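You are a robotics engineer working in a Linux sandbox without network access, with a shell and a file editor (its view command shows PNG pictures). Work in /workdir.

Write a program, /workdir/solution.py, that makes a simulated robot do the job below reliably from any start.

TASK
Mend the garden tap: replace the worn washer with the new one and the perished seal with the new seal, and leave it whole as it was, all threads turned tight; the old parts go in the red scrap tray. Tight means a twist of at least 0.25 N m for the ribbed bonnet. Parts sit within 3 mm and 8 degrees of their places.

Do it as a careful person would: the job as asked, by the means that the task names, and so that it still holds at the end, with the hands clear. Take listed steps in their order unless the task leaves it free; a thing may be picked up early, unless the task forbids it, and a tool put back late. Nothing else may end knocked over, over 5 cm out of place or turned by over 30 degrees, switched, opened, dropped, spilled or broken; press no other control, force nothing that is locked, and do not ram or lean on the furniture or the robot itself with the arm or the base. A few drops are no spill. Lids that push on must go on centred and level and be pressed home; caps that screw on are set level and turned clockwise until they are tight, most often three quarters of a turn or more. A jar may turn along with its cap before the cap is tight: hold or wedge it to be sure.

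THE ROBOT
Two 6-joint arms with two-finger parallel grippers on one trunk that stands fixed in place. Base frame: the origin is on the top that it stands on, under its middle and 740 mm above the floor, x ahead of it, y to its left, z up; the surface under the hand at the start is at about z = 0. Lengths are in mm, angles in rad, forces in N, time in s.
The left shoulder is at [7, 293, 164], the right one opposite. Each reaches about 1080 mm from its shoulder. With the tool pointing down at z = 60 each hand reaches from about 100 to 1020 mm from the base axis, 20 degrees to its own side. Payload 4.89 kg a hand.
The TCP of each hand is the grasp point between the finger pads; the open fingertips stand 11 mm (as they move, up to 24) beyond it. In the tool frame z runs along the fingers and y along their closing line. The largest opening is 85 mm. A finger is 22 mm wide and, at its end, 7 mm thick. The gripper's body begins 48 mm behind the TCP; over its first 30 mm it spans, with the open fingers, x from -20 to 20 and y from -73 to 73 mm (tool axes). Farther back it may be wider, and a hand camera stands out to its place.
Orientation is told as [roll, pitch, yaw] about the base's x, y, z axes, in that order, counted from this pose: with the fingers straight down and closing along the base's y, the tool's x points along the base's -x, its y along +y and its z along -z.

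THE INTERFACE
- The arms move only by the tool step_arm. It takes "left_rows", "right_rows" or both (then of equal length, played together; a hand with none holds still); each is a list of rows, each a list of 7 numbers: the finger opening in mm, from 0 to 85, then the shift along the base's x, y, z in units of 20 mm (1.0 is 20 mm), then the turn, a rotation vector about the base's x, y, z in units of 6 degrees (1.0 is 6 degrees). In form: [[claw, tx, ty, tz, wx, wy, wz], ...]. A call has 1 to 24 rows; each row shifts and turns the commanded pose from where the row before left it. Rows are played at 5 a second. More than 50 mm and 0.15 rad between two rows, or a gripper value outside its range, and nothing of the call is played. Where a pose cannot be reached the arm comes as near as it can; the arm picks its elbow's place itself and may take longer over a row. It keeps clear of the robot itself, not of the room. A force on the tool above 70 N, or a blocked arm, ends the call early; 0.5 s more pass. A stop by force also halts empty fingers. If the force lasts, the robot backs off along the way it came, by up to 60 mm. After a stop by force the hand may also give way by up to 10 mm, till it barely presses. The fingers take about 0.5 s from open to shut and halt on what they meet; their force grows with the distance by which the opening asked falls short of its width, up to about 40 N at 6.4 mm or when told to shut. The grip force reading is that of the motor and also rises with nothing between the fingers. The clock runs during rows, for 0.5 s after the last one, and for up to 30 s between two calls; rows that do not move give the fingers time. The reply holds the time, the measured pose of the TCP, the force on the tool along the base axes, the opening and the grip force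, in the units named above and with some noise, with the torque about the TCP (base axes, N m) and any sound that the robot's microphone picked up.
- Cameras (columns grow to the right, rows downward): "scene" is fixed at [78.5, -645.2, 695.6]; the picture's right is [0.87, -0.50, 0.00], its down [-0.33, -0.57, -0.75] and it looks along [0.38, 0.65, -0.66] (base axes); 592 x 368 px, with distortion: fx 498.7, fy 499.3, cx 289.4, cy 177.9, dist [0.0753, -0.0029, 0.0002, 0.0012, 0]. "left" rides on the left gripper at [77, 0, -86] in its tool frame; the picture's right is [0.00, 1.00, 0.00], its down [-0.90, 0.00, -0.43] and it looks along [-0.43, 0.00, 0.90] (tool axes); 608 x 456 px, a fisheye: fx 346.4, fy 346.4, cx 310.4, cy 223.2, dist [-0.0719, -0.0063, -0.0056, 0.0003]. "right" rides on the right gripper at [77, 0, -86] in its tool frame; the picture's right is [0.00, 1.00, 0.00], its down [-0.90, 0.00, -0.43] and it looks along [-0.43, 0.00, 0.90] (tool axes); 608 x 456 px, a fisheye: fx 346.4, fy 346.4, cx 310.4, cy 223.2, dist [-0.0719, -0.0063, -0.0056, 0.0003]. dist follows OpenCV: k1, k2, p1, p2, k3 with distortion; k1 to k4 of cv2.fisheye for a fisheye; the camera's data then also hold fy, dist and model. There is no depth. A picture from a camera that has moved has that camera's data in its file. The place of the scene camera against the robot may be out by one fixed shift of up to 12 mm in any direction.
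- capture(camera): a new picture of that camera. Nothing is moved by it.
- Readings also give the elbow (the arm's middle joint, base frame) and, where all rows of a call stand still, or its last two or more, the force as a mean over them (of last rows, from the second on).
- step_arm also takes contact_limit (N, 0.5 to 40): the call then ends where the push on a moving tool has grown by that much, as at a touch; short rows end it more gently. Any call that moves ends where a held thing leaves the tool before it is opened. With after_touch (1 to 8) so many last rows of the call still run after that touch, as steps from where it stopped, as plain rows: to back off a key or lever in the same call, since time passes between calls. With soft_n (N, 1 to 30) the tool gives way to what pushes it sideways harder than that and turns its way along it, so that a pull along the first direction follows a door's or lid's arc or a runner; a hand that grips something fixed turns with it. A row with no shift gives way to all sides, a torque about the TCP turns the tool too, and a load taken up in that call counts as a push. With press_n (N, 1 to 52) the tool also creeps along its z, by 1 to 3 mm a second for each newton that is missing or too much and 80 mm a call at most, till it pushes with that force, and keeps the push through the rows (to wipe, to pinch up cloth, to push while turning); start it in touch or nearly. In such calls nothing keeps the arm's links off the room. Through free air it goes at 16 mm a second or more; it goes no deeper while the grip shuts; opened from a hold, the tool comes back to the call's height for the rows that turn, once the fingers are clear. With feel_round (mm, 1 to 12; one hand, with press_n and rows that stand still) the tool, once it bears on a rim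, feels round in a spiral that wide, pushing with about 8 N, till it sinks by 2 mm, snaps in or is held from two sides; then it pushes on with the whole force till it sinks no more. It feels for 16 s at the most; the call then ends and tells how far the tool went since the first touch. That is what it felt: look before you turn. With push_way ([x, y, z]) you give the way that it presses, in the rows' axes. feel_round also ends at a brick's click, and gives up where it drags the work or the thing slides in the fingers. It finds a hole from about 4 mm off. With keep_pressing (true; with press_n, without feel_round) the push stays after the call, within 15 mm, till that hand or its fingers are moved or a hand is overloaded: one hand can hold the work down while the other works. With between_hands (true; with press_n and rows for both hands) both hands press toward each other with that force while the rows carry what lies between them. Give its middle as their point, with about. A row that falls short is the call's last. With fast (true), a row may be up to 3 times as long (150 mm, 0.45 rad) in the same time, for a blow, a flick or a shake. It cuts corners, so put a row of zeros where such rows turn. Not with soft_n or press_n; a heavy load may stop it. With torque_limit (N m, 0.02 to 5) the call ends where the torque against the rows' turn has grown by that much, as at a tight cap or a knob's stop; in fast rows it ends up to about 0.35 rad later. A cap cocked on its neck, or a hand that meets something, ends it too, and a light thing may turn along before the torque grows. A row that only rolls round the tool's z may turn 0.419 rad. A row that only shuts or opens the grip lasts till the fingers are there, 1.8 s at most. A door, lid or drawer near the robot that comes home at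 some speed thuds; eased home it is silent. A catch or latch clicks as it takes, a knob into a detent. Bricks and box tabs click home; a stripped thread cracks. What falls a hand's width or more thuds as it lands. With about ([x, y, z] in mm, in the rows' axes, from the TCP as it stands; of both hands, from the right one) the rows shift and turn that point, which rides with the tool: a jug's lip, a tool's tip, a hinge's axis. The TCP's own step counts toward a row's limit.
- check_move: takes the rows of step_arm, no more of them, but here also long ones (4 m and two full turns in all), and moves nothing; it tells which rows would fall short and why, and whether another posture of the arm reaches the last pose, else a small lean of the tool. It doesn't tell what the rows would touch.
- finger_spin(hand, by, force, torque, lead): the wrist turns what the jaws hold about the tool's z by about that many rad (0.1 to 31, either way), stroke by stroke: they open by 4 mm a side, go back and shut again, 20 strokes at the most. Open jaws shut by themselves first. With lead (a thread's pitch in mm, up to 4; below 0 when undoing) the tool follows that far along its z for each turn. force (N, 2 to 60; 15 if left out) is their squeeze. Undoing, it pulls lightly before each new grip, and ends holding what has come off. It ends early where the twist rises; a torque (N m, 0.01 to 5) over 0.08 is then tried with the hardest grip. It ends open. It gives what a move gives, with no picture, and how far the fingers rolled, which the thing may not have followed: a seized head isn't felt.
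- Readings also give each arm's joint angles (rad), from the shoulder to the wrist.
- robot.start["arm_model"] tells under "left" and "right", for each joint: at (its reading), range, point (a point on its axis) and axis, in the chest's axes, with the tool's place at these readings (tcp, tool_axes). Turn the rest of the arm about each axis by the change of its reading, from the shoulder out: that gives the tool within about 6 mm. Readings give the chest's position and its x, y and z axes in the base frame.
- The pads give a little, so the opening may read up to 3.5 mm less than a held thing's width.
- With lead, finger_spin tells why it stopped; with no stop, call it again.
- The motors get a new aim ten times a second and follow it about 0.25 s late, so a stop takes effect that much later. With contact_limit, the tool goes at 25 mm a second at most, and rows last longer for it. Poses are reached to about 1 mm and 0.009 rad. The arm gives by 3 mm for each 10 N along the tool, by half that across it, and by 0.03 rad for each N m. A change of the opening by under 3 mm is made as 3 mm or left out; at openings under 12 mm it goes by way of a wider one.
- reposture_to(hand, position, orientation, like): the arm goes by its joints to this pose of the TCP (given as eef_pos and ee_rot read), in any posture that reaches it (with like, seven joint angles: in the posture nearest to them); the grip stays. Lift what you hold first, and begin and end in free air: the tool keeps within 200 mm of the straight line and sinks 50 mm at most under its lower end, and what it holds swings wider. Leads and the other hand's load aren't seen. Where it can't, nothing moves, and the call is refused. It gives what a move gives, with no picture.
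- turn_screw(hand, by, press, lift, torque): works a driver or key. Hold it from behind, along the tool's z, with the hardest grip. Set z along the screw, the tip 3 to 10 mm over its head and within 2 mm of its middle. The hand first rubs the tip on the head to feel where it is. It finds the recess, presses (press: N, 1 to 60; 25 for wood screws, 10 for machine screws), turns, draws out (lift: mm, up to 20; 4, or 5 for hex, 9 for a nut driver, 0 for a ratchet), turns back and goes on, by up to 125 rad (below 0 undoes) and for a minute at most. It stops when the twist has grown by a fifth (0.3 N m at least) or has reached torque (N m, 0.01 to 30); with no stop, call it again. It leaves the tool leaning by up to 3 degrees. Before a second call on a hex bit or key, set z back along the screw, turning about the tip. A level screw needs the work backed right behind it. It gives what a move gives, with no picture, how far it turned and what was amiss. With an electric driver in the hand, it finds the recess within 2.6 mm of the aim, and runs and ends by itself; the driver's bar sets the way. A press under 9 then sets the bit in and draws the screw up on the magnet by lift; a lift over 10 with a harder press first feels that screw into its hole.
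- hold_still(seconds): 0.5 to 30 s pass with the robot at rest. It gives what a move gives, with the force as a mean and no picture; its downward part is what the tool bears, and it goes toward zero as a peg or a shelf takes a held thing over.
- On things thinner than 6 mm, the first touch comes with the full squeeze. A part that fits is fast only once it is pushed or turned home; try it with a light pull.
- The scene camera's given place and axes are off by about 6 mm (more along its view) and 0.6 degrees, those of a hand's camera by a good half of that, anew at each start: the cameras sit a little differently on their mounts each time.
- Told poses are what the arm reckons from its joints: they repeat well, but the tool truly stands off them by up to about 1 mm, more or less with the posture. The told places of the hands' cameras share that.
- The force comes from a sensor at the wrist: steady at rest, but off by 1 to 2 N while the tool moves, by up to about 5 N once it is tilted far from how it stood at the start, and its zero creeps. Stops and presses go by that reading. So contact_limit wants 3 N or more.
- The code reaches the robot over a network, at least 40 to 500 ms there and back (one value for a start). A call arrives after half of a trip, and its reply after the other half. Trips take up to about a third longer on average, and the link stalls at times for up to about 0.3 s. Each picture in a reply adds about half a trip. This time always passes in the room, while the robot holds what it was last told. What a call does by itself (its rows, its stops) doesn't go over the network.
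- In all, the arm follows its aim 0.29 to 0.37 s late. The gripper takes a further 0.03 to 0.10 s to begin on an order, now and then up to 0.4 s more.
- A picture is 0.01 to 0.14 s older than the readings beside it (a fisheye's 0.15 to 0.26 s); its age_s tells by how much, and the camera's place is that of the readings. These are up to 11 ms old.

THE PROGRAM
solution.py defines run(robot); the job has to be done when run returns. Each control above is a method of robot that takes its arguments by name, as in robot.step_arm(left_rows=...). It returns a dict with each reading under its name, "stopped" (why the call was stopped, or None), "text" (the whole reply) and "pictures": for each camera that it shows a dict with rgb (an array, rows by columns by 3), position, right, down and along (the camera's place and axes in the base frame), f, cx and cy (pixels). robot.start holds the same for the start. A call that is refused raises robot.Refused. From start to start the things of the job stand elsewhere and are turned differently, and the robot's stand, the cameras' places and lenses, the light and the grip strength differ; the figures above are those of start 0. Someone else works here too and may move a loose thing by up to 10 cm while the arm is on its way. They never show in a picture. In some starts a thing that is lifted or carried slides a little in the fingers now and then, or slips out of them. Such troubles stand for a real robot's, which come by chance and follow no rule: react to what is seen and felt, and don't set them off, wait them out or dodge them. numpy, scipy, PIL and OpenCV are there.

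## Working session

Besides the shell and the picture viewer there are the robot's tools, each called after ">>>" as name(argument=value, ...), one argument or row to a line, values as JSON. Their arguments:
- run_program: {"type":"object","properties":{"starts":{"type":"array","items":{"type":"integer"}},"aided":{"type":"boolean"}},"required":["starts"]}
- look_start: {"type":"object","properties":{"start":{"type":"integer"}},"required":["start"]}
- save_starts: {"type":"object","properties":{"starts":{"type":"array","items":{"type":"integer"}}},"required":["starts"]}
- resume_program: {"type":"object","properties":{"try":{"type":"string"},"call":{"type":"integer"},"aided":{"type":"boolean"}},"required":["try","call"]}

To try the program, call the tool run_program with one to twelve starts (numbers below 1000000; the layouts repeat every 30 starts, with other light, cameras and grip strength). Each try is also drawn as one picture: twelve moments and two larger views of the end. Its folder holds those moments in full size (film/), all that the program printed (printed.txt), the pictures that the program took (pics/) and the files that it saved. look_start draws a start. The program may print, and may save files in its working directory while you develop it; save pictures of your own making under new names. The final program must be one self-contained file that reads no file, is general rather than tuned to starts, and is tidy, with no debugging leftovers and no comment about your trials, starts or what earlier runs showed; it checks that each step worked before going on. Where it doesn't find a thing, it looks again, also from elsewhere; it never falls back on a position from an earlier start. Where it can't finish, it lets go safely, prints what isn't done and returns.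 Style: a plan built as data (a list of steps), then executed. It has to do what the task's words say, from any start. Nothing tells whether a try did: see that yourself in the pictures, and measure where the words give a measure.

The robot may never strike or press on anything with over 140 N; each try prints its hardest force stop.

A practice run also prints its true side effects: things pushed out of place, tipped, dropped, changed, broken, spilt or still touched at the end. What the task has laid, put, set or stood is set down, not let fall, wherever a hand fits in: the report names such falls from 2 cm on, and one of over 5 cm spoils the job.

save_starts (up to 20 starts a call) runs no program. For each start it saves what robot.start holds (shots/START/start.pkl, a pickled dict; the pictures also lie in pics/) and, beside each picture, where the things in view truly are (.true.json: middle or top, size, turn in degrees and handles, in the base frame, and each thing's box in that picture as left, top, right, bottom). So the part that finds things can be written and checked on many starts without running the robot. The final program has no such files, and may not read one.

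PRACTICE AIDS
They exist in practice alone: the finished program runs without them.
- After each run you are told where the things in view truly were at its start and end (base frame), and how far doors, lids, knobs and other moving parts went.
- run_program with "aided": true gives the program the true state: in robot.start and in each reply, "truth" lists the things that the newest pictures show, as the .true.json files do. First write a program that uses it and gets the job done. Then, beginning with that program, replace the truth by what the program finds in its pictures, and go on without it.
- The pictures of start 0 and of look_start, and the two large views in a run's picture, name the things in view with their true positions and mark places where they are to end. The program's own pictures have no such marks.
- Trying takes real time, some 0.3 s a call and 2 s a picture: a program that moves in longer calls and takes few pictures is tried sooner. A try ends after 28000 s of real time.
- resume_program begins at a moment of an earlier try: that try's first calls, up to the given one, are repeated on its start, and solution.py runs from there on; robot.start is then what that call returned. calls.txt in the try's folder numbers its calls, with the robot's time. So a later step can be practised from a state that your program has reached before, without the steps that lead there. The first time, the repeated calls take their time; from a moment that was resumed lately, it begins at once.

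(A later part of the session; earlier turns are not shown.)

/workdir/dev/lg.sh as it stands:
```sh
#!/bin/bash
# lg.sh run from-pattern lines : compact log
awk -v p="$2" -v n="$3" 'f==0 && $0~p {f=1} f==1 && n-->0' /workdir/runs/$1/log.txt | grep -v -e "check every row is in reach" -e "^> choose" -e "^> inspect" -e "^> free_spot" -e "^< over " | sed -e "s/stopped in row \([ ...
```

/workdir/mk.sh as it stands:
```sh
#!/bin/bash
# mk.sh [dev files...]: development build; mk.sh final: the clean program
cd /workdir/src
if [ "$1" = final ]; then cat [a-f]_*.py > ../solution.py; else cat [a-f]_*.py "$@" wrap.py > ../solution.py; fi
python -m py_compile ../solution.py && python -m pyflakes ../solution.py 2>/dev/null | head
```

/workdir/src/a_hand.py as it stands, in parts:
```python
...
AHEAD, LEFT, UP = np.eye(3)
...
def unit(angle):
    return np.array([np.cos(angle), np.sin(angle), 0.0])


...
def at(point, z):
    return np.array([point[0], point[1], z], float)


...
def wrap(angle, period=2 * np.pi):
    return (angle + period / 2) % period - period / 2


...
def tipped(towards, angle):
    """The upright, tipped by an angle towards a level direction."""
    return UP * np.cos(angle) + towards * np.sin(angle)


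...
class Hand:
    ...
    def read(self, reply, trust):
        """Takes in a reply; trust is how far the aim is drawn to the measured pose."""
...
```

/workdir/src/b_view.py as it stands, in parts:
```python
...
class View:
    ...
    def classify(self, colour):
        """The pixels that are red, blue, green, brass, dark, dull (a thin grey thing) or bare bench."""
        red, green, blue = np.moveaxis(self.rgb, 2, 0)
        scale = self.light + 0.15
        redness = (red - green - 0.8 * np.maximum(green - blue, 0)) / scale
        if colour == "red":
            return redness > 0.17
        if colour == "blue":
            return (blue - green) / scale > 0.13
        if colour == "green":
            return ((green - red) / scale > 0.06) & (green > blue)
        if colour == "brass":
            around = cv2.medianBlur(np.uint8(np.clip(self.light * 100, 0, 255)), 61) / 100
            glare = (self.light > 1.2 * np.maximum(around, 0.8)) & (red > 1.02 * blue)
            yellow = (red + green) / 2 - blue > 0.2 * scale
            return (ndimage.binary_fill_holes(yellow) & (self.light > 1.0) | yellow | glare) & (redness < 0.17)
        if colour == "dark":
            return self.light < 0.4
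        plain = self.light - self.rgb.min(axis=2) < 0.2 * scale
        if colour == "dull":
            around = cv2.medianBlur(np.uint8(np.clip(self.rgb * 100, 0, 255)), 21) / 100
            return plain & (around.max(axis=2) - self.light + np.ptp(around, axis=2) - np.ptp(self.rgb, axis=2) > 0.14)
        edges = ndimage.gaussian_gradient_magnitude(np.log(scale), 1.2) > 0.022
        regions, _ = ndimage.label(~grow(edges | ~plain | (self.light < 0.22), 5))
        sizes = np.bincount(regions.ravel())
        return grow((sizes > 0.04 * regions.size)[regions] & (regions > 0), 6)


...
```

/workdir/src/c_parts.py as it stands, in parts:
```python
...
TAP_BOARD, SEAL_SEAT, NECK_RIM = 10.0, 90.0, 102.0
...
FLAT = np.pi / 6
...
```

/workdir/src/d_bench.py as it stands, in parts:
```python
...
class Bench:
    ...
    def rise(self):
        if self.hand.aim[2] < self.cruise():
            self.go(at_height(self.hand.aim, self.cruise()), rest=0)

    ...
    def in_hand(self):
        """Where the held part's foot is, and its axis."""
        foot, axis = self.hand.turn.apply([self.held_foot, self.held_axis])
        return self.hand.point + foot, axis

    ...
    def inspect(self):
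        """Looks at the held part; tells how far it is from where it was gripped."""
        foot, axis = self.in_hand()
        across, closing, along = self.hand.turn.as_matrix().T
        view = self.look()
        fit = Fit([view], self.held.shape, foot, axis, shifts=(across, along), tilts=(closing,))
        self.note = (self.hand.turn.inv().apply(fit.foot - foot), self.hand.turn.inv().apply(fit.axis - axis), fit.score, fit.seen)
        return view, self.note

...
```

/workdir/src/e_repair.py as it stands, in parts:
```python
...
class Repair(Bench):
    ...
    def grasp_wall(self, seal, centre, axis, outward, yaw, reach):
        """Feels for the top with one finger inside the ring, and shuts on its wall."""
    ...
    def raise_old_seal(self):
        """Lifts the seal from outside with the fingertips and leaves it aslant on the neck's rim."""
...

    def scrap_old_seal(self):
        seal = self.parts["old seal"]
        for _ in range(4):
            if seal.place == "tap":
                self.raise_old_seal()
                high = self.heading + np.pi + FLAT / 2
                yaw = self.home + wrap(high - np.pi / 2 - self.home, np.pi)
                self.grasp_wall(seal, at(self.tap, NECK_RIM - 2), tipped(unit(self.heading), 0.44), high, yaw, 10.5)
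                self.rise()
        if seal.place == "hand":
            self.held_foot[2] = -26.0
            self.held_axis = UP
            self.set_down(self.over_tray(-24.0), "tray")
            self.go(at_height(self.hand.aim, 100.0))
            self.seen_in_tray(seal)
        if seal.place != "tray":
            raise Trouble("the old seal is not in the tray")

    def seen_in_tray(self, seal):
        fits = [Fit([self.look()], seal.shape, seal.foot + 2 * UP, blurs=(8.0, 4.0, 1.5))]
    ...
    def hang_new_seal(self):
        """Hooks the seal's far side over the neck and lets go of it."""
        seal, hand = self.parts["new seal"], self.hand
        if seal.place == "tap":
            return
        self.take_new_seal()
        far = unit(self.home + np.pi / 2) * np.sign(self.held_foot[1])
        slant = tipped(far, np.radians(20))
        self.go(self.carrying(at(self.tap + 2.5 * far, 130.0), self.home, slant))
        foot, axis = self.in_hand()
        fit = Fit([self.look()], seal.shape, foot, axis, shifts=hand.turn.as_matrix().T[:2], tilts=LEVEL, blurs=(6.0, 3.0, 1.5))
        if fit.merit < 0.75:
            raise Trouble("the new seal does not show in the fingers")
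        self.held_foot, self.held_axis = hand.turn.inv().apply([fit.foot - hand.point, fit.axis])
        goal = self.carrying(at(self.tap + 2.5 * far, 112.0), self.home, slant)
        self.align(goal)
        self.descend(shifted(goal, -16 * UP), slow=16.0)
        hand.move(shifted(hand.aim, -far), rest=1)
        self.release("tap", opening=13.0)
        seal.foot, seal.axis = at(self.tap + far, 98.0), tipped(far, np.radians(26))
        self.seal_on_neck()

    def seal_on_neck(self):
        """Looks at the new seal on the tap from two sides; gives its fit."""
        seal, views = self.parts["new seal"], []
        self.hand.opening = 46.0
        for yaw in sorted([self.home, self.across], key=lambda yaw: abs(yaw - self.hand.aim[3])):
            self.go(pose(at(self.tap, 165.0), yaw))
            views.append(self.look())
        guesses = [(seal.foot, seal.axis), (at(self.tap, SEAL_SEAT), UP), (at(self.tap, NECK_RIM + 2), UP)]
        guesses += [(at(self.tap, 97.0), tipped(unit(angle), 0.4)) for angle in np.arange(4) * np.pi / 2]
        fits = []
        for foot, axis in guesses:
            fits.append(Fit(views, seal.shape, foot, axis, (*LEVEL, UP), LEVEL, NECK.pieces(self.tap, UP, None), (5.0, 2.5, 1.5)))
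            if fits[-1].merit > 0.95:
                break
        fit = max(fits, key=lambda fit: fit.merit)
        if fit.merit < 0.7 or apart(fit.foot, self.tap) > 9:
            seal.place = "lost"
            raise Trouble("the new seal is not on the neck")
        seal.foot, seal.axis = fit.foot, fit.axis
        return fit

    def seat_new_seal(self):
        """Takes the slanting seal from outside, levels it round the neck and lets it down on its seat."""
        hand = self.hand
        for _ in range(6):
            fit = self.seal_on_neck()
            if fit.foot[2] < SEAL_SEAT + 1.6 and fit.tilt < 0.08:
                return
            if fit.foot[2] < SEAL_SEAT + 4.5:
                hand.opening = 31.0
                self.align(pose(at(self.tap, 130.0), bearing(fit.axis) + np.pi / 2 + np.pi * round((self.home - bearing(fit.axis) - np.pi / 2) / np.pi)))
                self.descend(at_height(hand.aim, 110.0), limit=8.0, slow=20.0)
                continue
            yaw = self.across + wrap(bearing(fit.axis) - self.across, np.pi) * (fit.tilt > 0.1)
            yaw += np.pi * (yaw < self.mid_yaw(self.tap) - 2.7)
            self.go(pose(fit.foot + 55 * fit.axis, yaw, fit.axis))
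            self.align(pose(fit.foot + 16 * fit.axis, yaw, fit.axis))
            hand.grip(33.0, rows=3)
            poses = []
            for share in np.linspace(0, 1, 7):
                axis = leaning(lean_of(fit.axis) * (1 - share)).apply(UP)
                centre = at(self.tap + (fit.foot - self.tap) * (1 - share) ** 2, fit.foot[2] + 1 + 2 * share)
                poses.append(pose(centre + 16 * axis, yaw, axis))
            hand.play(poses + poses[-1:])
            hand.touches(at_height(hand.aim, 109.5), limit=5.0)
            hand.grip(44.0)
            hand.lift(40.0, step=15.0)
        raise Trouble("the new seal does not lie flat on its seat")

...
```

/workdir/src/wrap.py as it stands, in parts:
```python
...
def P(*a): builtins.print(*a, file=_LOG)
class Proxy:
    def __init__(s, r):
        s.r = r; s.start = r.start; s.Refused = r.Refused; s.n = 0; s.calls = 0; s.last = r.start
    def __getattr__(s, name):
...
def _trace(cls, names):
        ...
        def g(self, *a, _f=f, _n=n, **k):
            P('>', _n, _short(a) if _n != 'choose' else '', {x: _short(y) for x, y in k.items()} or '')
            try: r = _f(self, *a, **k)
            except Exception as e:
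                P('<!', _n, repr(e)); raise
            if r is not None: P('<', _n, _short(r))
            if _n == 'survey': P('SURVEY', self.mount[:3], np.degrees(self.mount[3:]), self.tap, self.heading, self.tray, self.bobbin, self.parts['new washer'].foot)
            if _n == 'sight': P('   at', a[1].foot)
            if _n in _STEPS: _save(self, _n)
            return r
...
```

View /workdir/v/b.png

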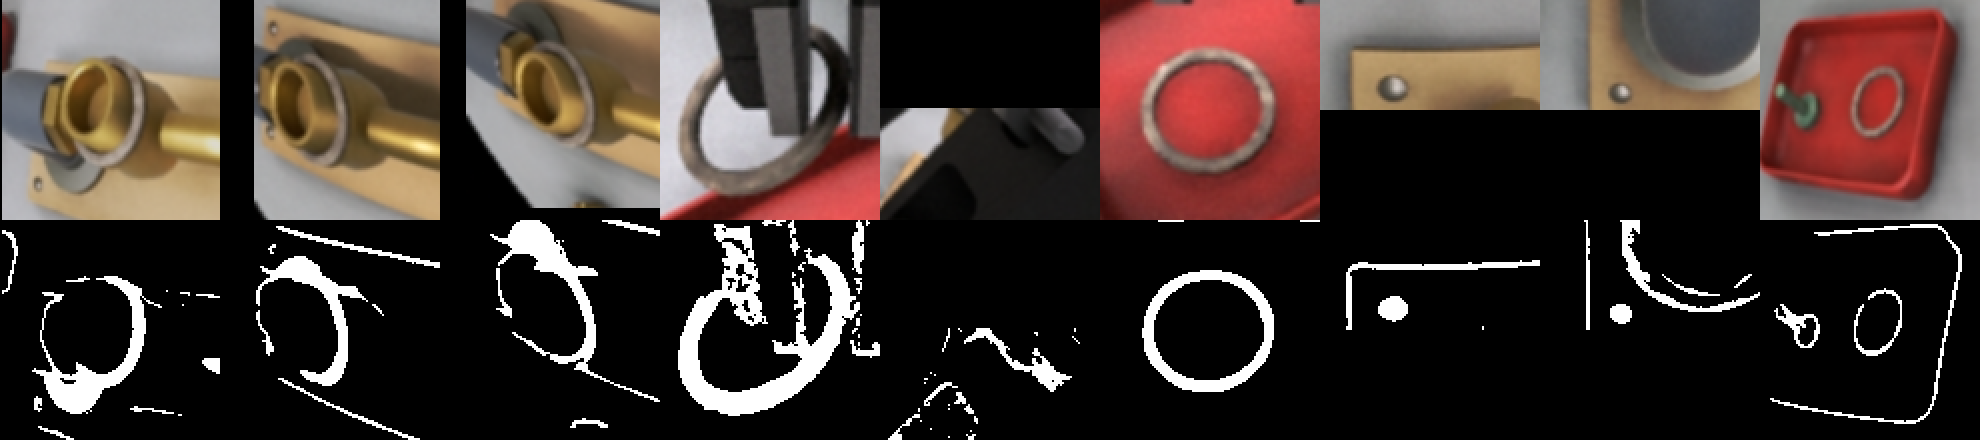

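```bash
cd /workdir; python - <<'E'
p='src/b_view.py'; s=open(p).read()
old=s[s.index('        plain = self.light - self.rgb.min(axis=2) < 0.2 * scale\n'):s.index('        edges = ndimage')]
new='''        if colour == "dull":
            vivid = ((red + green) / 2 - blue > 0.24 * scale) | (redness > 0.2)
            around = cv2.medianBlur(np.uint8(np.clip(np.where(vivid, 2.5, self.light) * 100, 0, 255)), 41) / 100
            return ~vivid & (red - blue > 0.04 * scale) & (self.light < 0.88 * around)
        plain = self.light - self.rgb.min(axis=2) < 0.2 * scale
'''
s=s.replace(old,new).replace('dull (a thin grey thing)','dull (a thin warm-grey thing)')
open(p,'w').write(s)

p='src/d_bench.py'; s=open(p).read()
s=s.replace("shifts=(across, along), tilts=(closing,))","shifts=(across,), tilts=(closing,))")
open(p,'w').write(s)

p='src/e_repair.py'; s=open(p).read()
old=s[s.index('    def scrap_old_seal'):s.index('        if seal.place == "hand":\n            self.held_foot[2] = -26.0')]
new='''    def scrap_old_seal(self):
        seal = self.parts["old seal"]
        for _ in range(6):
            if seal.place == "hand":
                break
            seal.place = "tap"
            seal.foot, seal.axis = at(self.tap, SEAL_SEAT), UP
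            self.raise_old_seal()
            seal.foot, seal.axis = at(self.tap + 2 * unit(self.heading), 98.0), tipped(unit(self.heading), 0.46)
            try:
                self.seal_on_neck(seal)
            except Trouble:
                pass
            seal.place = "tap"
            high = self.heading + np.pi + FLAT / 2
            yaw = self.home + wrap(high - np.pi / 2 - self.home, np.pi)
            self.grasp_wall(seal, at(self.tap, NECK_RIM - 2), tipped(unit(self.heading), 0.44), high, yaw, 10.5)
            self.rise()
'''
s=s.replace(old,new)
s=s.replace('''    def seal_on_neck(self):
        """Looks at the new seal on the tap from two sides; gives its fit."""
        seal, views = self.parts["new seal"], []
''','''    def seal_on_neck(self, seal):
        """Looks at a seal on the tap from two sides; gives its fit."""
        views = []
''')
s=s.replace('''        self.seal_on_neck()

''','''        self.seal_on_neck(seal)

''').replace('fit = self.seal_on_neck()','fit = self.seal_on_neck(self.parts["new seal"])')
open(p,'w').write(s)

p='src/wrap.py'; s=open(p).read()
s=s.replace('''            if _n == 'sight':''','''            if _n == 'inspect' and self.robot.truth:
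                key = {'old seal': 'perished seal', 'handwheel': 'blue handwheel', 'bonnet': 'ribbed bonnet', 'spindle': 'brass spindle'}.get(self.held.name, self.held.name)
                for t in self.robot.truth:
                    if t['name'] == key:
                        f_, a_ = self.in_hand(); P('INHAND', key, self.hand.turn.inv().apply(np.array(t['centre']) - f_ - a_ * self.held.shape.height / 2), 'tilt', t['tilt'], 'w', self.hand.width)
            if _n == 'sight':''')
s=s.replace("s.n = 0; s.calls = 0;","s.n = 0; s.calls = 0; s.truth = None;")
open(p,'w').write(s)
E
./mk.sh
```

```text
(no output)
```

>>> run_program(
  starts=[103,105,108,109,111,113,117,119,120,124,126,128],
  aided=true,
)

```text
start 103: the program ran to its end; ended at 601 s after 320 calls; force stops 0; side effects: tap seal worn was dropped, not set down; picture: runs/046_start103/film.png
truly, at the start (base frame, mm): new washer middle [353.0, -29.0, 16.0], turned 37.0 degrees; new seal middle [248.0, -195.0, 21.0], turned -92.0 degrees; ribbed bonnet middle [268.0, -50.0, 110.0], turned -90.0 degrees; blue handwheel middle [268.0, -50.0, 152.0], turned -90.0 degrees; perished seal middle [268.0, -50.0, 90.0], turned -90.0 degrees; tap scrap top [288.0, 200.0, 4.0], turned -90.0 degrees; steel parts dish middle [648.0, -570.0, 21.0], turned -90.0 degrees; lid middle [678.0, 430.0, 153.0], turned -90.0 degrees; garden tap leaflet middle [504.0, -183.0, 133.0], turned -93.0 degrees; penetrating oil can middle [678.0, 430.0, 81.0], turned -90.0 degrees; red scrap tray middle [288.0, 200.0, 11.0], turned -90.0 degrees
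truly, at the end (base frame, mm): new washer middle [353.0, -29.0, 16.0], turned 37.0 degrees; new seal middle [252.0, -195.0, 22.0], turned -92.0 degrees; brass spindle middle [175.0, 73.0, 30.0], turned 0.0 degrees; ribbed bonnet middle [175.0, -104.0, 19.0], turned 130.0 degrees; blue handwheel middle [168.0, -15.0, 11.0], turned 15.0 degrees; worn washer middle [287.0, 230.0, 20.0], turned -60.0 degrees; perished seal middle [386.0, -14.0, 2.0], turned 19.0 degrees; tap scrap top [288.0, 200.0, 4.0], turned -90.0 degrees; single bobbin block middle [248.0, -195.0, 11.0], turned -92.0 degrees; garden tap leaflet middle [504.0, -183.0, 133.0], turned -93.0 degrees; red scrap tray middle [288.0, 200.0, 11.0], turned -90.0 degrees
put the perished seal in the scrap tray: the old seal slipped out of the fingers
put the perished seal in the scrap tray: the old seal is not in the tray
put the perished seal in the scrap tray: the old seal is not in the tray
Not done: put the perished seal in the scrap tray; hang the new seal on the neck; put in the new washer; lay the new seal on its seat; put the spindle back; screw the bonnet on tight; press the handwheel on; take the hand clear

start 105: the program ran to its end; ended at 537 s after 318 calls; force stops 0; side effects: none; picture: runs/046_start105/film.png
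truly, at the start (base frame, mm): new washer middle [186.0, -113.0, 16.0], turned 81.0 degrees; new seal middle [338.0, -335.0, 21.0], turned -106.0 degrees; brass spindle middle [268.0, -150.0, 125.0], turned -90.0 degrees; ribbed bonnet middle [268.0, -150.0, 110.0], turned -90.0 degrees; blue handwheel middle [268.0, -150.0, 152.0], turned -90.0 degrees; perished seal middle [268.0, -150.0, 90.0], turned -90.0 degrees; tap scrap top [288.0, 100.0, 4.0], turned -90.0 degrees; garden tap leaflet middle [578.0, -227.0, 133.0], turned -77.0 degrees; single bobbin block middle [338.0, -335.0, 11.0], turned -106.0 degrees; steel parts dish middle [648.0, -670.0, 21.0], turned -90.0 degrees
truly, at the end (base frame, mm): new washer middle [268.0, -150.0, 104.0], turned 173.0 degrees; new seal middle [268.0, -150.0, 90.0], turned -38.0 degrees; brass spindle middle [268.0, -150.0, 125.0], turned -89.0 degrees; ribbed bonnet middle [268.0, -150.0, 110.0], turned -35.0 degrees; blue handwheel middle [268.0, -150.0, 152.0], turned -89.0 degrees; worn washer middle [288.0, 129.0, 20.0], turned -60.0 degrees; perished seal middle [290.0, 78.0, 6.0], turned 52.0 degrees; tap scrap top [288.0, 100.0, 4.0], turned -90.0 degrees; single bobbin block middle [342.0, -333.0, 11.0], turned -106.0 degrees; red scrap tray middle [288.0, 100.0, 11.0], turned -90.0 degrees; garden tap leaflet middle [578.0, -227.0, 133.0], turned -77.0 degrees
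The tap is mended.

start 108: the program ran to its end; ended at 547 s after 307 calls; force stops 0; side effects: none; picture: runs/046_start108/film.png
truly, at the start (base frame, mm): new washer middle [108.0, -96.0, 16.0], turned -71.0 degrees; new seal middle [357.0, -189.0, 21.0], turned -102.0 degrees; ribbed bonnet middle [268.0, 0.0, 110.0], turned -90.0 degrees; blue handwheel middle [268.0, 0.0, 152.0], turned -90.0 degrees; perished seal middle [268.0, 0.0, 90.0], turned -90.0 degrees; tap scrap top [288.0, 250.0, 4.0], turned -90.0 degrees; garden tap leaflet middle [544.0, 98.0, 133.0], turned -88.0 degrees; single bobbin block middle [357.0, -189.0, 11.0], turned -102.0 degrees; lid middle [678.0, 480.0, 153.0], turned -90.0 degrees
truly, at the end (base frame, mm): new washer middle [268.0, 0.0, 104.0], turned 28.0 degrees; new seal middle [268.0, 0.0, 90.0], turned -161.0 degrees; ribbed bonnet middle [268.0, 0.0, 110.0], turned -58.0 degrees; blue handwheel middle [269.0, 0.0, 152.0], turned -90.0 degrees; worn washer middle [289.0, 280.0, 20.0], turned -60.0 degrees; perished seal middle [286.0, 229.0, 6.0], turned 112.0 degrees; tap scrap top [288.0, 250.0, 4.0], turned -90.0 degrees; single bobbin block middle [357.0, -189.0, 11.0], turned -102.0 degrees; garden tap leaflet middle [544.0, 98.0, 133.0], turned -88.0 degrees; red scrap tray middle [288.0, 250.0, 11.0], turned -90.0 degrees
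The tap is mended.

start 109: the program ran to its end; ended at 595 s after 329 calls; force stops 0; side effects: tap seal worn was dropped, not set down; picture: runs/046_start109/film.png
truly, at the start (base frame, mm): new washer middle [369.0, -114.0, 16.0], turned -168.0 degrees; new seal middle [321.0, -332.0, 21.0], turned -97.0 degrees; brass spindle middle [268.0, -150.0, 125.0], turned -90.0 degrees; ribbed bonnet middle [268.0, -150.0, 110.0], turned -90.0 degrees; blue handwheel middle [268.0, -150.0, 152.0], turned -90.0 degrees; perished seal middle [268.0, -150.0, 90.0], turned -90.0 degrees; tap scrap top [288.0, 100.0, 4.0], turned -90.0 degrees; garden tap leaflet middle [556.0, -256.0, 133.0], turned -99.0 degrees; red scrap tray middle [288.0, 100.0, 11.0], turned -90.0 degrees; steel parts dish middle [648.0, -670.0, 21.0], turned -90.0 degrees
truly, at the end (base frame, mm): new washer middle [369.0, -114.0, 16.0], turned -168.0 degrees; new seal middle [317.0, -330.0, 22.0], turned -97.0 degrees; brass spindle middle [177.0, -44.0, 30.0], turned 0.0 degrees; ribbed bonnet middle [364.0, -200.0, 19.0], turned 162.0 degrees; blue handwheel middle [165.0, -131.0, 11.0], turned 0.0 degrees; worn washer middle [288.0, 131.0, 20.0], turned -60.0 degrees; perished seal middle [181.0, -127.0, 16.0], turned -93.0 degrees; tap scrap top [288.0, 100.0, 4.0], turned -90.0 degrees; single bobbin block middle [321.0, -332.0, 11.0], turned -97.0 degrees; red scrap tray middle [288.0, 100.0, 11.0], turned -90.0 degrees; garden tap leaflet middle [556.0, -256.0, 133.0], turned -99.0 degrees
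put the perished seal in the scrap tray: the old seal slipped out of the fingers
put the perished seal in the scrap tray: the old seal is not in the tray
put the perished seal in the scrap tray: the old seal is not in the tray
Not done: put the perished seal in the scrap tray; hang the new seal on the neck; put in the new washer; lay the new seal on its seat; put the spindle back; screw the bonnet on tight; press the handwheel on; take the hand clear

start 111: the program ran to its end; ended at 536 s after 324 calls; force stops 0; side effects: none; picture: runs/046_start111/film.png
truly, at the start (base frame, mm): new washer middle [247.0, -236.0, 16.0], turned -34.0 degrees; new seal middle [262.0, -102.0, 21.0], turned -108.0 degrees; brass spindle middle [218.0, 50.0, 125.0], turned -90.0 degrees; ribbed bonnet middle [218.0, 50.0, 110.0], turned -90.0 degrees; blue handwheel middle [218.0, 50.0, 152.0], turned -90.0 degrees; perished seal middle [218.0, 50.0, 90.0], turned -90.0 degrees; tap scrap top [238.0, 300.0, 4.0], turned -90.0 degrees; garden tap leaflet middle [487.0, 31.0, 133.0], turned -97.0 degrees; lid middle [628.0, 530.0, 153.0], turned -90.0 degrees; penetrating oil can middle [628.0, 530.0, 81.0], turned -90.0 degrees; red scrap tray middle [238.0, 300.0, 11.0], turned -90.0 degrees
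truly, at the end (base frame, mm): new washer middle [218.0, 50.0, 104.0], turned 58.0 degrees; new seal middle [218.0, 50.0, 90.0], turned -57.0 degrees; ribbed bonnet middle [218.0, 50.0, 110.0], turned -35.0 degrees; blue handwheel middle [218.0, 50.0, 152.0], turned -90.0 degrees; worn washer middle [239.0, 329.0, 20.0], turned -60.0 degrees; perished seal middle [241.0, 280.0, 6.0], turned 59.0 degrees; tap scrap top [238.0, 300.0, 4.0], turned -90.0 degrees; single bobbin block middle [261.0, -103.0, 11.0], turned -108.0 degrees; garden tap leaflet middle [487.0, 31.0, 133.0], turned -97.0 degrees; red scrap tray middle [238.0, 300.0, 11.0], turned -90.0 degrees
put the perished seal in the scrap tray: the old seal slipped out of the fingers
The tap is mended.

start 113: the program ran to its end; ended at 814 s after 436 calls; force stops 0; side effects: none; picture: runs/046_start113/film.png
truly, at the start (base frame, mm): new washer middle [136.0, -169.0, 16.0], turned 34.0 degrees; new seal middle [307.0, -70.0, 21.0], turned -68.0 degrees; brass spindle middle [268.0, 50.0, 125.0], turned -90.0 degrees; ribbed bonnet middle [268.0, 50.0, 110.0], turned -90.0 degrees; blue handwheel middle [268.0, 50.0, 152.0], turned -90.0 degrees; perished seal middle [268.0, 50.0, 90.0], turned -90.0 degrees; tap scrap top [288.0, 300.0, 4.0], turned -90.0 degrees; garden tap leaflet middle [552.0, 52.0, 133.0], turned -108.0 degrees; lid middle [678.0, 530.0, 153.0], turned -90.0 degrees; single bobbin block middle [307.0, -70.0, 11.0], turned -68.0 degrees; red scrap tray middle [288.0, 300.0, 11.0], turned -90.0 degrees; penetrating oil can middle [678.0, 530.0, 81.0], turned -90.0 degrees
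truly, at the end (base frame, mm): new washer middle [267.0, 49.0, 104.0], turned 125.0 degrees; new seal middle [268.0, 50.0, 90.0], turned -134.0 degrees; brass spindle middle [75.0, -10.0, 8.0], turned 88.0 degrees; ribbed bonnet middle [368.0, 81.0, 19.0], turned 89.0 degrees; blue handwheel middle [165.0, 69.0, 11.0], turned -1.0 degrees; worn washer middle [289.0, 328.0, 20.0], turned -61.0 degrees; perished seal middle [293.0, 287.0, 6.0], turned 128.0 degrees; tap scrap top [288.0, 300.0, 4.0], turned -90.0 degrees; single bobbin block middle [307.0, -70.0, 11.0], turned -68.0 degrees; red scrap tray middle [288.0, 300.0, 11.0], turned -90.0 degrees
lift out the spindle: the spindle slipped out of the fingers
put the spindle back: the spindle could not be picked up
put the spindle back: the spindle could not be picked up
put the spindle back: the spindle could not be picked up
Not done: put the spindle back; screw the bonnet on tight; press the handwheel on; take the hand clear

start 117: the program ran to its end; ended at 508 s after 311 calls; force stops 0; side effects: none; picture: runs/046_start117/film.png
truly, at the start (base frame, mm): new washer middle [356.0, -76.0, 16.0], turned -112.0 degrees; new seal middle [309.0, -214.0, 21.0], turned -123.0 degrees; brass spindle middle [268.0, -50.0, 125.0], turned -90.0 degrees; ribbed bonnet middle [268.0, -50.0, 110.0], turned -90.0 degrees; blue handwheel middle [268.0, -50.0, 152.0], turned -90.0 degrees; perished seal middle [268.0, -50.0, 90.0], turned -90.0 degrees; tap scrap top [288.0, 200.0, 4.0], turned -90.0 degrees; garden tap leaflet middle [574.0, 1.0, 133.0], turned -85.0 degrees; steel parts dish middle [648.0, -570.0, 21.0], turned -90.0 degrees; single bobbin block middle [309.0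, -214.0, 11.0], turned -123.0 degrees
truly, at the end (base frame, mm): new washer middle [269.0, -49.0, 104.0], turned -30.0 degrees; new seal middle [267.0, -50.0, 90.0], turned -57.0 degrees; ribbed bonnet middle [268.0, -50.0, 110.0], turned -49.0 degrees; blue handwheel middle [268.0, -49.0, 152.0], turned -90.0 degrees; worn washer middle [288.0, 228.0, 20.0], turned -60.0 degrees; perished seal middle [292.0, 171.0, 6.0], turned 59.0 degrees; tap scrap top [286.0, 199.0, 4.0], turned -90.0 degrees; single bobbin block middle [308.0, -214.0, 11.0], turned -123.0 degrees; garden tap leaflet middle [574.0, 1.0, 133.0], turned -85.0 degrees; red scrap tray middle [286.0, 199.0, 11.0], turned -90.0 degrees
The tap is mended.

start 119: the program ran to its end; ended at 240 s after 113 calls; force stops 0; side effects: none; picture: runs/046_start119/film.png
truly, at the start (base frame, mm): new washer middle [397.0, -203.0, 16.0], turned 33.0 degrees; new seal middle [238.0, -329.0, 21.0], turned -128.0 degrees; brass spindle middle [218.0, -150.0, 125.0], turned -90.0 degrees; ribbed bonnet middle [218.0, -150.0, 110.0], turned -90.0 degrees; blue handwheel middle [218.0, -150.0, 152.0], turned -90.0 degrees; perished seal middle [218.0, -150.0, 90.0], turned -90.0 degrees; tap scrap top [311.0, -141.0, 4.0], turned 85.0 degrees; garden tap leaflet middle [578.0, -84.0, 133.0], turned -82.0 degrees; steel parts dish middle [598.0, -670.0, 21.0], turned -90.0 degrees; lid middle [628.0, 330.0, 153.0], turned -90.0 degrees; red scrap tray middle [311.0, -141.0, 11.0], turned 85.0 degrees
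truly, at the end (base frame, mm): new washer middle [397.0, -203.0, 16.0], turned 33.0 degrees; new seal middle [238.0, -329.0, 21.0], turned -128.0 degrees; brass spindle middle [218.0, -150.0, 125.0], turned -89.0 degrees; ribbed bonnet middle [218.0, -150.0, 118.0], turned -27.0 degrees; blue handwheel middle [120.0, -113.0, 11.0], turned 0.0 degrees; perished seal middle [218.0, -150.0, 90.0], turned -90.0 degrees; tap scrap top [311.0, -141.0, 4.0], turned 85.0 degrees; garden tap leaflet middle [578.0, -84.0, 133.0], turned -82.0 degrees; red scrap tray middle [311.0, -141.0, 11.0], turned 85.0 degrees; lid middle [628.0, 330.0, 153.0], turned -90.0 degrees
unscrew the bonnet: the bonnet slipped out of the fingers
unscrew the bonnet: the bonnet is not to be seen
unscrew the bonnet: the bonnet is not to be seen
Not done: unscrew the bonnet; lift out the spindle; take out the worn washer and ease the new seal up on its bobbin; put the worn washer in the scrap tray; put the perished seal in the scrap tray; hang the new seal on the neck; put in the new washer; lay the new seal on its seat; put the spindle back; screw the bonnet on tight; press the handwheel on; take the hand clear

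start 120: the program ran to its end; ended at 518 s after 298 calls; force stops 0; side effects: none; picture: runs/046_start120/film.png
truly, at the start (base frame, mm): new washer middle [427.0, -39.0, 16.0], turned 81.0 degrees; new seal middle [307.0, -209.0, 21.0], turned -127.0 degrees; brass spindle middle [268.0, -50.0, 125.0], turned -90.0 degrees; ribbed bonnet middle [268.0, -50.0, 110.0], turned -90.0 degrees; blue handwheel middle [268.0, -50.0, 152.0], turned -90.0 degrees; perished seal middle [268.0, -50.0, 90.0], turned -90.0 degrees; tap scrap top [288.0, 200.0, 4.0], turned -90.0 degrees; garden tap leaflet middle [560.0, -97.0, 133.0], turned -92.0 degrees; lid middle [678.0, 430.0, 153.0], turned -90.0 degrees; penetrating oil can middle [678.0, 430.0, 81.0], turned -90.0 degrees; single bobbin block middle [307.0, -209.0, 11.0], turned -127.0 degrees; red scrap tray middle [288.0, 200.0, 11.0], turned -90.0 degrees
truly, at the end (base frame, mm): new washer middle [268.0, -50.0, 104.0], turned 120.0 degrees; new seal middle [267.0, -50.0, 90.0], turned 157.0 degrees; ribbed bonnet middle [268.0, -50.0, 110.0], turned -52.0 degrees; blue handwheel middle [268.0, -50.0, 152.0], turned -89.0 degrees; worn washer middle [287.0, 228.0, 20.0], turned -61.0 degrees; perished seal middle [291.0, 179.0, 6.0], turned 39.0 degrees; tap scrap top [288.0, 200.0, 4.0], turned -90.0 degrees; single bobbin block middle [311.0, -211.0, 11.0], turned -127.0 degrees; garden tap leaflet middle [560.0, -97.0, 133.0], turned -92.0 degrees; red scrap tray middle [288.0, 200.0, 11.0], turned -90.0 degrees
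The tap is mended.

start 124: the program ran to its end; ended at 542 s after 293 calls; force stops 0; side effects: none; picture: runs/046_start124/film.png
truly, at the start (base frame, mm): new washer middle [242.0, -179.0, 16.0], turned -129.0 degrees; new seal middle [355.0, -220.0, 21.0], turned -68.0 degrees; ribbed bonnet middle [268.0, -50.0, 110.0], turned -90.0 degrees; blue handwheel middle [268.0, -50.0, 152.0], turned -90.0 degrees; perished seal middle [268.0, -50.0, 90.0], turned -90.0 degrees; tap scrap top [288.0, 200.0, 4.0], turned -90.0 degrees; garden tap leaflet middle [596.0, 81.0, 133.0], turned -82.0 degrees; red scrap tray middle [288.0, 200.0, 11.0], turned -90.0 degrees; single bobbin block middle [355.0, -220.0, 11.0], turned -68.0 degrees
truly, at the end (base frame, mm): new washer middle [268.0, -50.0, 104.0], turned -35.0 degrees; new seal middle [268.0, -50.0, 90.0], turned -137.0 degrees; ribbed bonnet middle [268.0, -50.0, 110.0], turned -56.0 degrees; blue handwheel middle [268.0, -51.0, 152.0], turned -90.0 degrees; worn washer middle [289.0, 229.0, 20.0], turned -60.0 degrees; perished seal middle [284.0, 180.0, 6.0], turned 113.0 degrees; tap scrap top [288.0, 200.0, 4.0], turned -90.0 degrees; single bobbin block middle [360.0, -222.0, 11.0], turned -68.0 degrees; red scrap tray middle [288.0, 200.0, 11.0], turned -90.0 degrees; garden tap leaflet middle [596.0, 81.0, 133.0], turned -82.0 degrees
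The tap is mended.

start 126: the program ran to its end; ended at 698 s after 321 calls; force stops 0; side effects: tap seal worn is still touched; tap seal worn was dropped, not set down; picture: runs/046_start126/film.png
truly, at the start (base frame, mm): new washer middle [254.0, -135.0, 16.0], turned -52.0 degrees; new seal middle [240.0, -202.0, 21.0], turned -71.0 degrees; brass spindle middle [218.0, 0.0, 125.0], turned -90.0 degrees; ribbed bonnet middle [218.0, 0.0, 110.0], turned -90.0 degrees; blue handwheel middle [218.0, 0.0, 152.0], turned -90.0 degrees; perished seal middle [218.0, 0.0, 90.0], turned -90.0 degrees; tap scrap top [238.0, 250.0, 4.0], turned -90.0 degrees; garden tap leaflet middle [427.0, 108.0, 133.0], turned -93.0 degrees; lid middle [628.0, 480.0, 153.0], turned -90.0 degrees; penetrating oil can middle [628.0, 480.0, 81.0], turned -90.0 degrees
truly, at the end (base frame, mm): new washer middle [254.0, -135.0, 16.0], turned -52.0 degrees; new seal middle [237.0, -205.0, 22.0], turned -71.0 degrees; brass spindle middle [148.0, -140.0, 30.0], turned 2.0 degrees; ribbed bonnet middle [124.0, 60.0, 19.0], turned 118.0 degrees; blue handwheel middle [123.0, -60.0, 11.0], turned 0.0 degrees; worn washer middle [238.0, 278.0, 20.0], turned -60.0 degrees; perished seal middle [53.0, 26.0, 18.0], turned 86.0 degrees; tap scrap top [238.0, 250.0, 4.0], turned -90.0 degrees; garden tap leaflet middle [427.0, 108.0, 133.0], turned -93.0 degrees; single bobbin block middle [240.0, -202.0, 11.0], turned -71.0 degrees; red scrap tray middle [238.0, 250.0, 11.0], turned -90.0 degrees
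put the perished seal in the scrap tray: the old seal slipped out of the fingers
put the perished seal in the scrap tray: the old seal is not in the tray
put the perished seal in the scrap tray: the old seal is not in the tray
Not done: put the perished seal in the scrap tray; hang the new seal on the neck; put in the new washer; lay the new seal on its seat; put the spindle back; screw the bonnet on tight; press the handwheel on; take the hand clear

start 128: the program ran to its end; ended at 620 s after 318 calls; force stops 0; side effects: tap seal worn was dropped, not set down; picture: runs/046_start128/film.png
truly, at the start (base frame, mm): new washer middle [48.0, -92.0, 16.0], turned -116.0 degrees; new seal middle [286.0, -181.0, 21.0], turned -78.0 degrees; brass spindle middle [268.0, 0.0, 125.0], turned -90.0 degrees; ribbed bonnet middle [268.0, 0.0, 110.0], turned -90.0 degrees; blue handwheel middle [268.0, 0.0, 152.0], turned -90.0 degrees; perished seal middle [268.0, 0.0, 90.0], turned -90.0 degrees; tap scrap top [288.0, 250.0, 4.0], turned -90.0 degrees; garden tap leaflet middle [534.0, -80.0, 133.0], turned -103.0 degrees; lid middle [678.0, 480.0, 153.0], turned -90.0 degrees; penetrating oil can middle [678.0, 480.0, 81.0], turned -90.0 degrees; single bobbin block middle [286.0, -181.0, 11.0], turned -78.0 degrees
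truly, at the end (base frame, mm): new washer middle [48.0, -92.0, 16.0], turned -116.0 degrees; new seal middle [290.0, -178.0, 22.0], turned -79.0 degrees; brass spindle middle [181.0, 60.0, 30.0], turned 0.0 degrees; ribbed bonnet middle [171.0, -44.0, 19.0], turned 121.0 degrees; blue handwheel middle [373.0, 12.0, 11.0], turned -45.0 degrees; worn washer middle [288.0, 280.0, 20.0], turned -60.0 degrees; perished seal middle [290.0, 155.0, 2.0], turned -136.0 degrees; tap scrap top [288.0, 250.0, 4.0], turned -90.0 degrees; single bobbin block middle [286.0, -180.0, 11.0], turned -78.0 degrees; garden tap leaflet middle [534.0, -80.0, 133.0], turned -103.0 degrees; red scrap tray middle [288.0, 250.0, 11.0], turned -90.0 degrees
put the perished seal in the scrap tray: the old seal slipped out of the fingers
put the perished seal in the scrap tray: the old seal is not in the tray
put the perished seal in the scrap tray: the old seal is not in the tray
Not done: put the perished seal in the scrap tray; hang the new seal on the neck; put in the new washer; lay the new seal on its seat; put the spindle back; screw the bonnet on tight; press the handwheel on; take the hand clear
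```

```bash
cd /workdir; for s in 103 109; do echo == $s; dev/lg.sh 046_start$s "^> scrap_old_seal" 42 190 | sed -e 's/newwash\[[^ ]* //; s/newseal\[[^ ]* //; s/spindle\[[^ ]* //; s/bonnet\[[^ ]* //; s/handwhe\[[^ ]* //; s/worwash\[[^ ]* //'; done
```

```text
== 103
> scrap_old_seal [] 
> raise_old_seal [] 
  #130 step10 t219 [267.4,-51.0,129.9] [~,-1.559] F [0.7,0.1,0.2] Tz 0.02 w 30.8  
  #131 step2 t220 [267.4,-50.9,130.3] [~,-1.557] F [0.6,0.1,0.1] Tz 0.02 w 30.8  
  #132 step15 t224 [268.0,-50.4,114.7] [~,-1.557] F [0.3,0.3,1.2] Tz 0.02 w 30.8 {cl: 8.0} ['TOUCH 15']
  #133 step2 t225 [267.0,-50.6,120.1] [~,-1.55] F [0.6,0.1,-0.7] Tz -0.01 w 46.0  
  #134 step2 t226 [266.8,-50.4,109.5] [~,-1.552] F [0.2,-0.1,0.3] Tz 0.02 w 45.6  
  #135 step3 t227 [266.9,-50.3,110.0] [~,-1.553] F [3.2,-0.3,0.3] Tz -0.01 w 36.8  
  #136 step4 t229 [266.8,-50.5,119.6] [~,-1.552] F [0.6,0.4,-0.6] Tz -0.03 w 36.8  
  #137 step6 t231 [267.2,-40.5,117.7] [0.009,-0.443,-1.555] F [4.0,-3.8,-0.6] Tz 0.02 w 36.8  
  #138 step2 t232 [267.2,-40.3,117.6] [0.01,-0.447,-1.557] F [3.4,-4.2,2.6] Tz 0.04 w 36.8  
  #139 step2 t234 [267.2,-40.3,117.5] [0.012,-0.448,-1.557] F [-0.2,0.2,-0.9] Tz 0.07 w 44.5  
  #140 step1 t235 [266.8,-40.3,146.2] [0.005,-0.436,-1.554] F [-0.3,1.2,-1.2] Tz 0.02 w 44.5  
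> seal_on_neck ['old seal'] 
  #141 step6 t237 [266.7,-50.4,164.5] [~,-1.554] F [0.6,-0.1,-0.4] Tz -0.01 w 47.2  
  #142 PIC 18 perseal[268,-49,98]/26 block[248,-195,11] tray[288,200
  #143 step6 t239 [266.6,-50.4,164.3] [~,0.021] F [0.6,-0.1,-0.5] Tz 0.01 w 47.2  
  #144 PIC 19 perseal[268,-49,98]/26 block[248,-195,11] tray[288,200
< seal_on_neck ('FIT',[267.42,-48.8,100.3],[-0.16,0.5,0.85],31.82,0.94,0.94,0.88)
> grasp_wall ['old seal',[267.15,-50.62,100.0],[-0.01,0.43,0.9],4.99,0.28,10.5] 
  #145 step3 t247 [270.4,-61.3,143.8] [~,0.279] F [0.6,0.4,0.3] Tz 0.01 w 18.5  
  #146 step2 t248 [269.9,-60.1,144.9] [~,0.278] F [0.5,0.5,-0.3] Tz 0.01 w 18.5  
  #147 step2 t249 [269.7,-61.1,144.9] [~,0.278] F [0.7,0.5,-0.4] Tz 0.01 w 18.5  
  #148 step16 t252 [269.9,-60.9,125.9] [~,0.278] F [1.1,0.0,0.3] Tz 0.01 w 18.5 {cl: 3.0} ['TOUCH 11']
  #149 step1 t253 [269.9,-60.9,125.9] [~,0.278] F [0.7,-0.1,-0.1] Tz 0.01 w 18.5  
> grasp ['old seal',[267.15,-50.62,100.0],[-0.01,0.43,0.9]] 
  #150 step2 t254 [270.7,-61.1,127.3] [~,0.276] F [2.0,-2.3,2.7] Tz 0.0 w 8.5  
< grasp True
> draw_out ['old seal',25.0,5.0] 
  #151 step5 t256 [270.1,-61.0,140.7] [~,0.278] F [0.5,-0.1,-0.1] Tz 0.01 w 0.0  ['stopped in row 4 (right hand): the held thing left the tool; the commanded pose is now the measured one']
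  #152 step2 t257 [270.2,-61.0,140.7] [~,0.278] F [0.7,0.3,-0.4] Tz 0.01 w 0.0  
<! draw_out Trouble('the old seal slipped out of the fingers')
<! grasp_wall Trouble('the old seal slipped out of the fingers')
<! scrap_old_seal Trouble('the old seal slipped out of the fingers')
> recover [] 
  #153 step1 t258 [269.9,-61.2,155.6] [~,0.278] F [0.7,-0.1,-0.2] Tz 0.0 w 0.0  
> scrap_old_seal [] 
> raise_old_seal [] 
  #154 step16 t262 [267.2,-51.3,129.4] [~,-1.55] F [0.5,-0.1,0.2] Tz 0.0 w 30.8  
  #155 step2 t263 [267.6,-50.3,130.3] [~,-1.548] F [0.6,0.6,-0.2] Tz 0.01 w 30.8  
  #156 step2 t264 [267.6,-50.4,130.3] [~,-1.548] F [0.7,0.3,-0.5] Tz 0.01 w 30.8  
  #157 step15 t268 [267.0,-50.1,111.0] [~,-1.548] F [0.0,0.1,0.2] Tz 0.03 w 30.8 {cl: 8.0} 
== 109
> scrap_old_seal [] 
> raise_old_seal [] 
  #130 step10 t217 [267.4,-149.7,129.6] [~,-1.571] F [0.0,0.3,0.3] Tz 0.02 w 30.8  
  #131 step15 t221 [267.9,-149.0,114.8] [~,-1.571] F [0.0,0.3,0.9] Tz 0.02 w 30.8 {cl: 8.0} ['TOUCH 15']
  #132 step2 t222 [267.0,-150.0,120.3] [~,-1.569] F [0.0,0.4,-0.1] Tz 0.01 w 46.8  
  #133 step2 t223 [266.9,-149.9,109.8] [~,-1.569] F [0.0,0.6,0.0] Tz 0.03 w 46.4  
  #134 step2 t224 [268.2,-149.2,109.7] [~,-1.569] F [0.2,0.1,0.1] Tz 0.01 w 46.8  
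  #135 step2 t225 [267.3,-150.0,109.9] [~,-1.571] F [0.0,0.5,-0.3] Tz 0.0 w 46.8  
  #136 step3 t227 [267.3,-150.0,109.9] [~,-1.569] F [-0.2,0.3,-0.3] Tz 0.0 w 36.8  
  #137 step4 t228 [267.4,-150.1,119.8] [~,-1.571] F [0.0,0.4,-0.3] Tz 0.0 w 36.8  
  #138 step6 t230 [267.6,-138.5,118.4] [0.0,-0.438,-1.569] F [-0.8,0.4,0.4] Tz 0.04 w 36.8  
  #139 step2 t231 [267.8,-138.5,118.1] [0.002,-0.44,-1.57] F [-1.3,-0.8,6.2] Tz 0.05 w 36.8  
  #140 step2 t233 [267.8,-138.4,118.1] [0.0,-0.436,-1.569] F [-0.9,0.5,0.4] Tz 0.05 w 44.4  
  #141 step1 t234 [267.7,-138.6,146.4] [0.002,-0.434,-1.569] F [-0.6,0.4,0.4] Tz 0.0 w 44.4  
> seal_on_neck ['old seal'] 
  #142 step6 t235 [267.3,-149.4,164.3] [~,-1.571] F [-0.3,0.4,-0.6] Tz 0.02 w 47.2  
  #143 PIC 19 perseal[268,-149,98]/27 block[321,-332,11] tray[288
  #144 step6 t238 [267.9,-149.6,165.0] [~,0.002] F [0.2,0.2,-0.6] Tz 0.02 w 47.2  
  #145 PIC 20 perseal[268,-149,98]/27 block[321,-332,11] tray[288
< seal_on_neck ('FIT',[267.65,-147.45,99.33],[-0.16,0.58,0.8],37.14,0.96,0.94,0.8)
> grasp_wall ['old seal',[267.6,-149.41,100.0],[0.0,0.43,0.9],4.97,0.26,10.5] 
  #146 step3 t246 [269.6,-159.6,144.1] [~,0.259] F [0.1,0.3,-0.1] Tz 0.02 w 18.4  
  #147 step2 t247 [271.2,-159.4,143.9] [~,0.256] F [0.2,0.4,0.1] Tz 0.02 w 18.4  
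  #148 step2 t248 [270.1,-159.7,143.9] [~,0.267] F [-0.5,0.3,-0.4] Tz 0.02 w 18.4  
  #149 step16 t250 [270.1,-159.4,125.9] [~,0.265] F [-0.5,0.2,0.0] Tz 0.03 w 18.4 {cl: 3.0} ['TOUCH 11']
  #150 step1 t251 [270.1,-159.4,125.9] [~,0.265] F [-0.1,0.2,-0.1] Tz 0.02 w 18.4  
> grasp ['old seal',[267.6,-149.41,100.0],[0.0,0.43,0.9]] 
  #151 step2 t253 [271.0,-161.1,126.2] [~,0.253] F [2.9,-6.4,0.4] Tz -0.18 w 8.8  
< grasp True
> draw_out ['old seal',25.0,5.0] 
  #152 step5 t254 [269.7,-159.8,146.5] [~,0.262] F [-0.2,0.2,-0.5] Tz 0.0 w 0.0  ['stopped in row 5 (right hand): the held thing left the tool; the commanded pose is now the measured one']
  #153 step2 t255 [269.7,-159.8,146.4] [~,0.262] F [-0.1,0.3,-0.4] Tz 0.01 w 0.0  
<! draw_out Trouble('the old seal slipped out of the fingers')
<! grasp_wall Trouble('the old seal slipped out of the fingers')
<! scrap_old_seal Trouble('the old seal slipped out of the fingers')
> recover [] 
  #154 step1 t256 [269.8,-159.6,156.1] [~,0.262] F [-0.1,-0.3,-0.3] Tz 0.0 w 0.0  
> scrap_old_seal [] 
> raise_old_seal [] 
  #155 step16 t260 [266.7,-150.3,130.4] [~,-1.573] F [0.1,0.2,0.2] Tz 0.02 w 30.8  
  #156 step2 t261 [267.6,-149.1,129.4] [~,-1.573] F [-0.2,0.4,0.2] Tz 0.02 w 30.8  
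  #157 step15 t264 [267.9,-148.9,111.3] [~,-1.573] F [-1.3,0.0,3.7] Tz 0.03 w 30.8 {cl: 8.0} 
```

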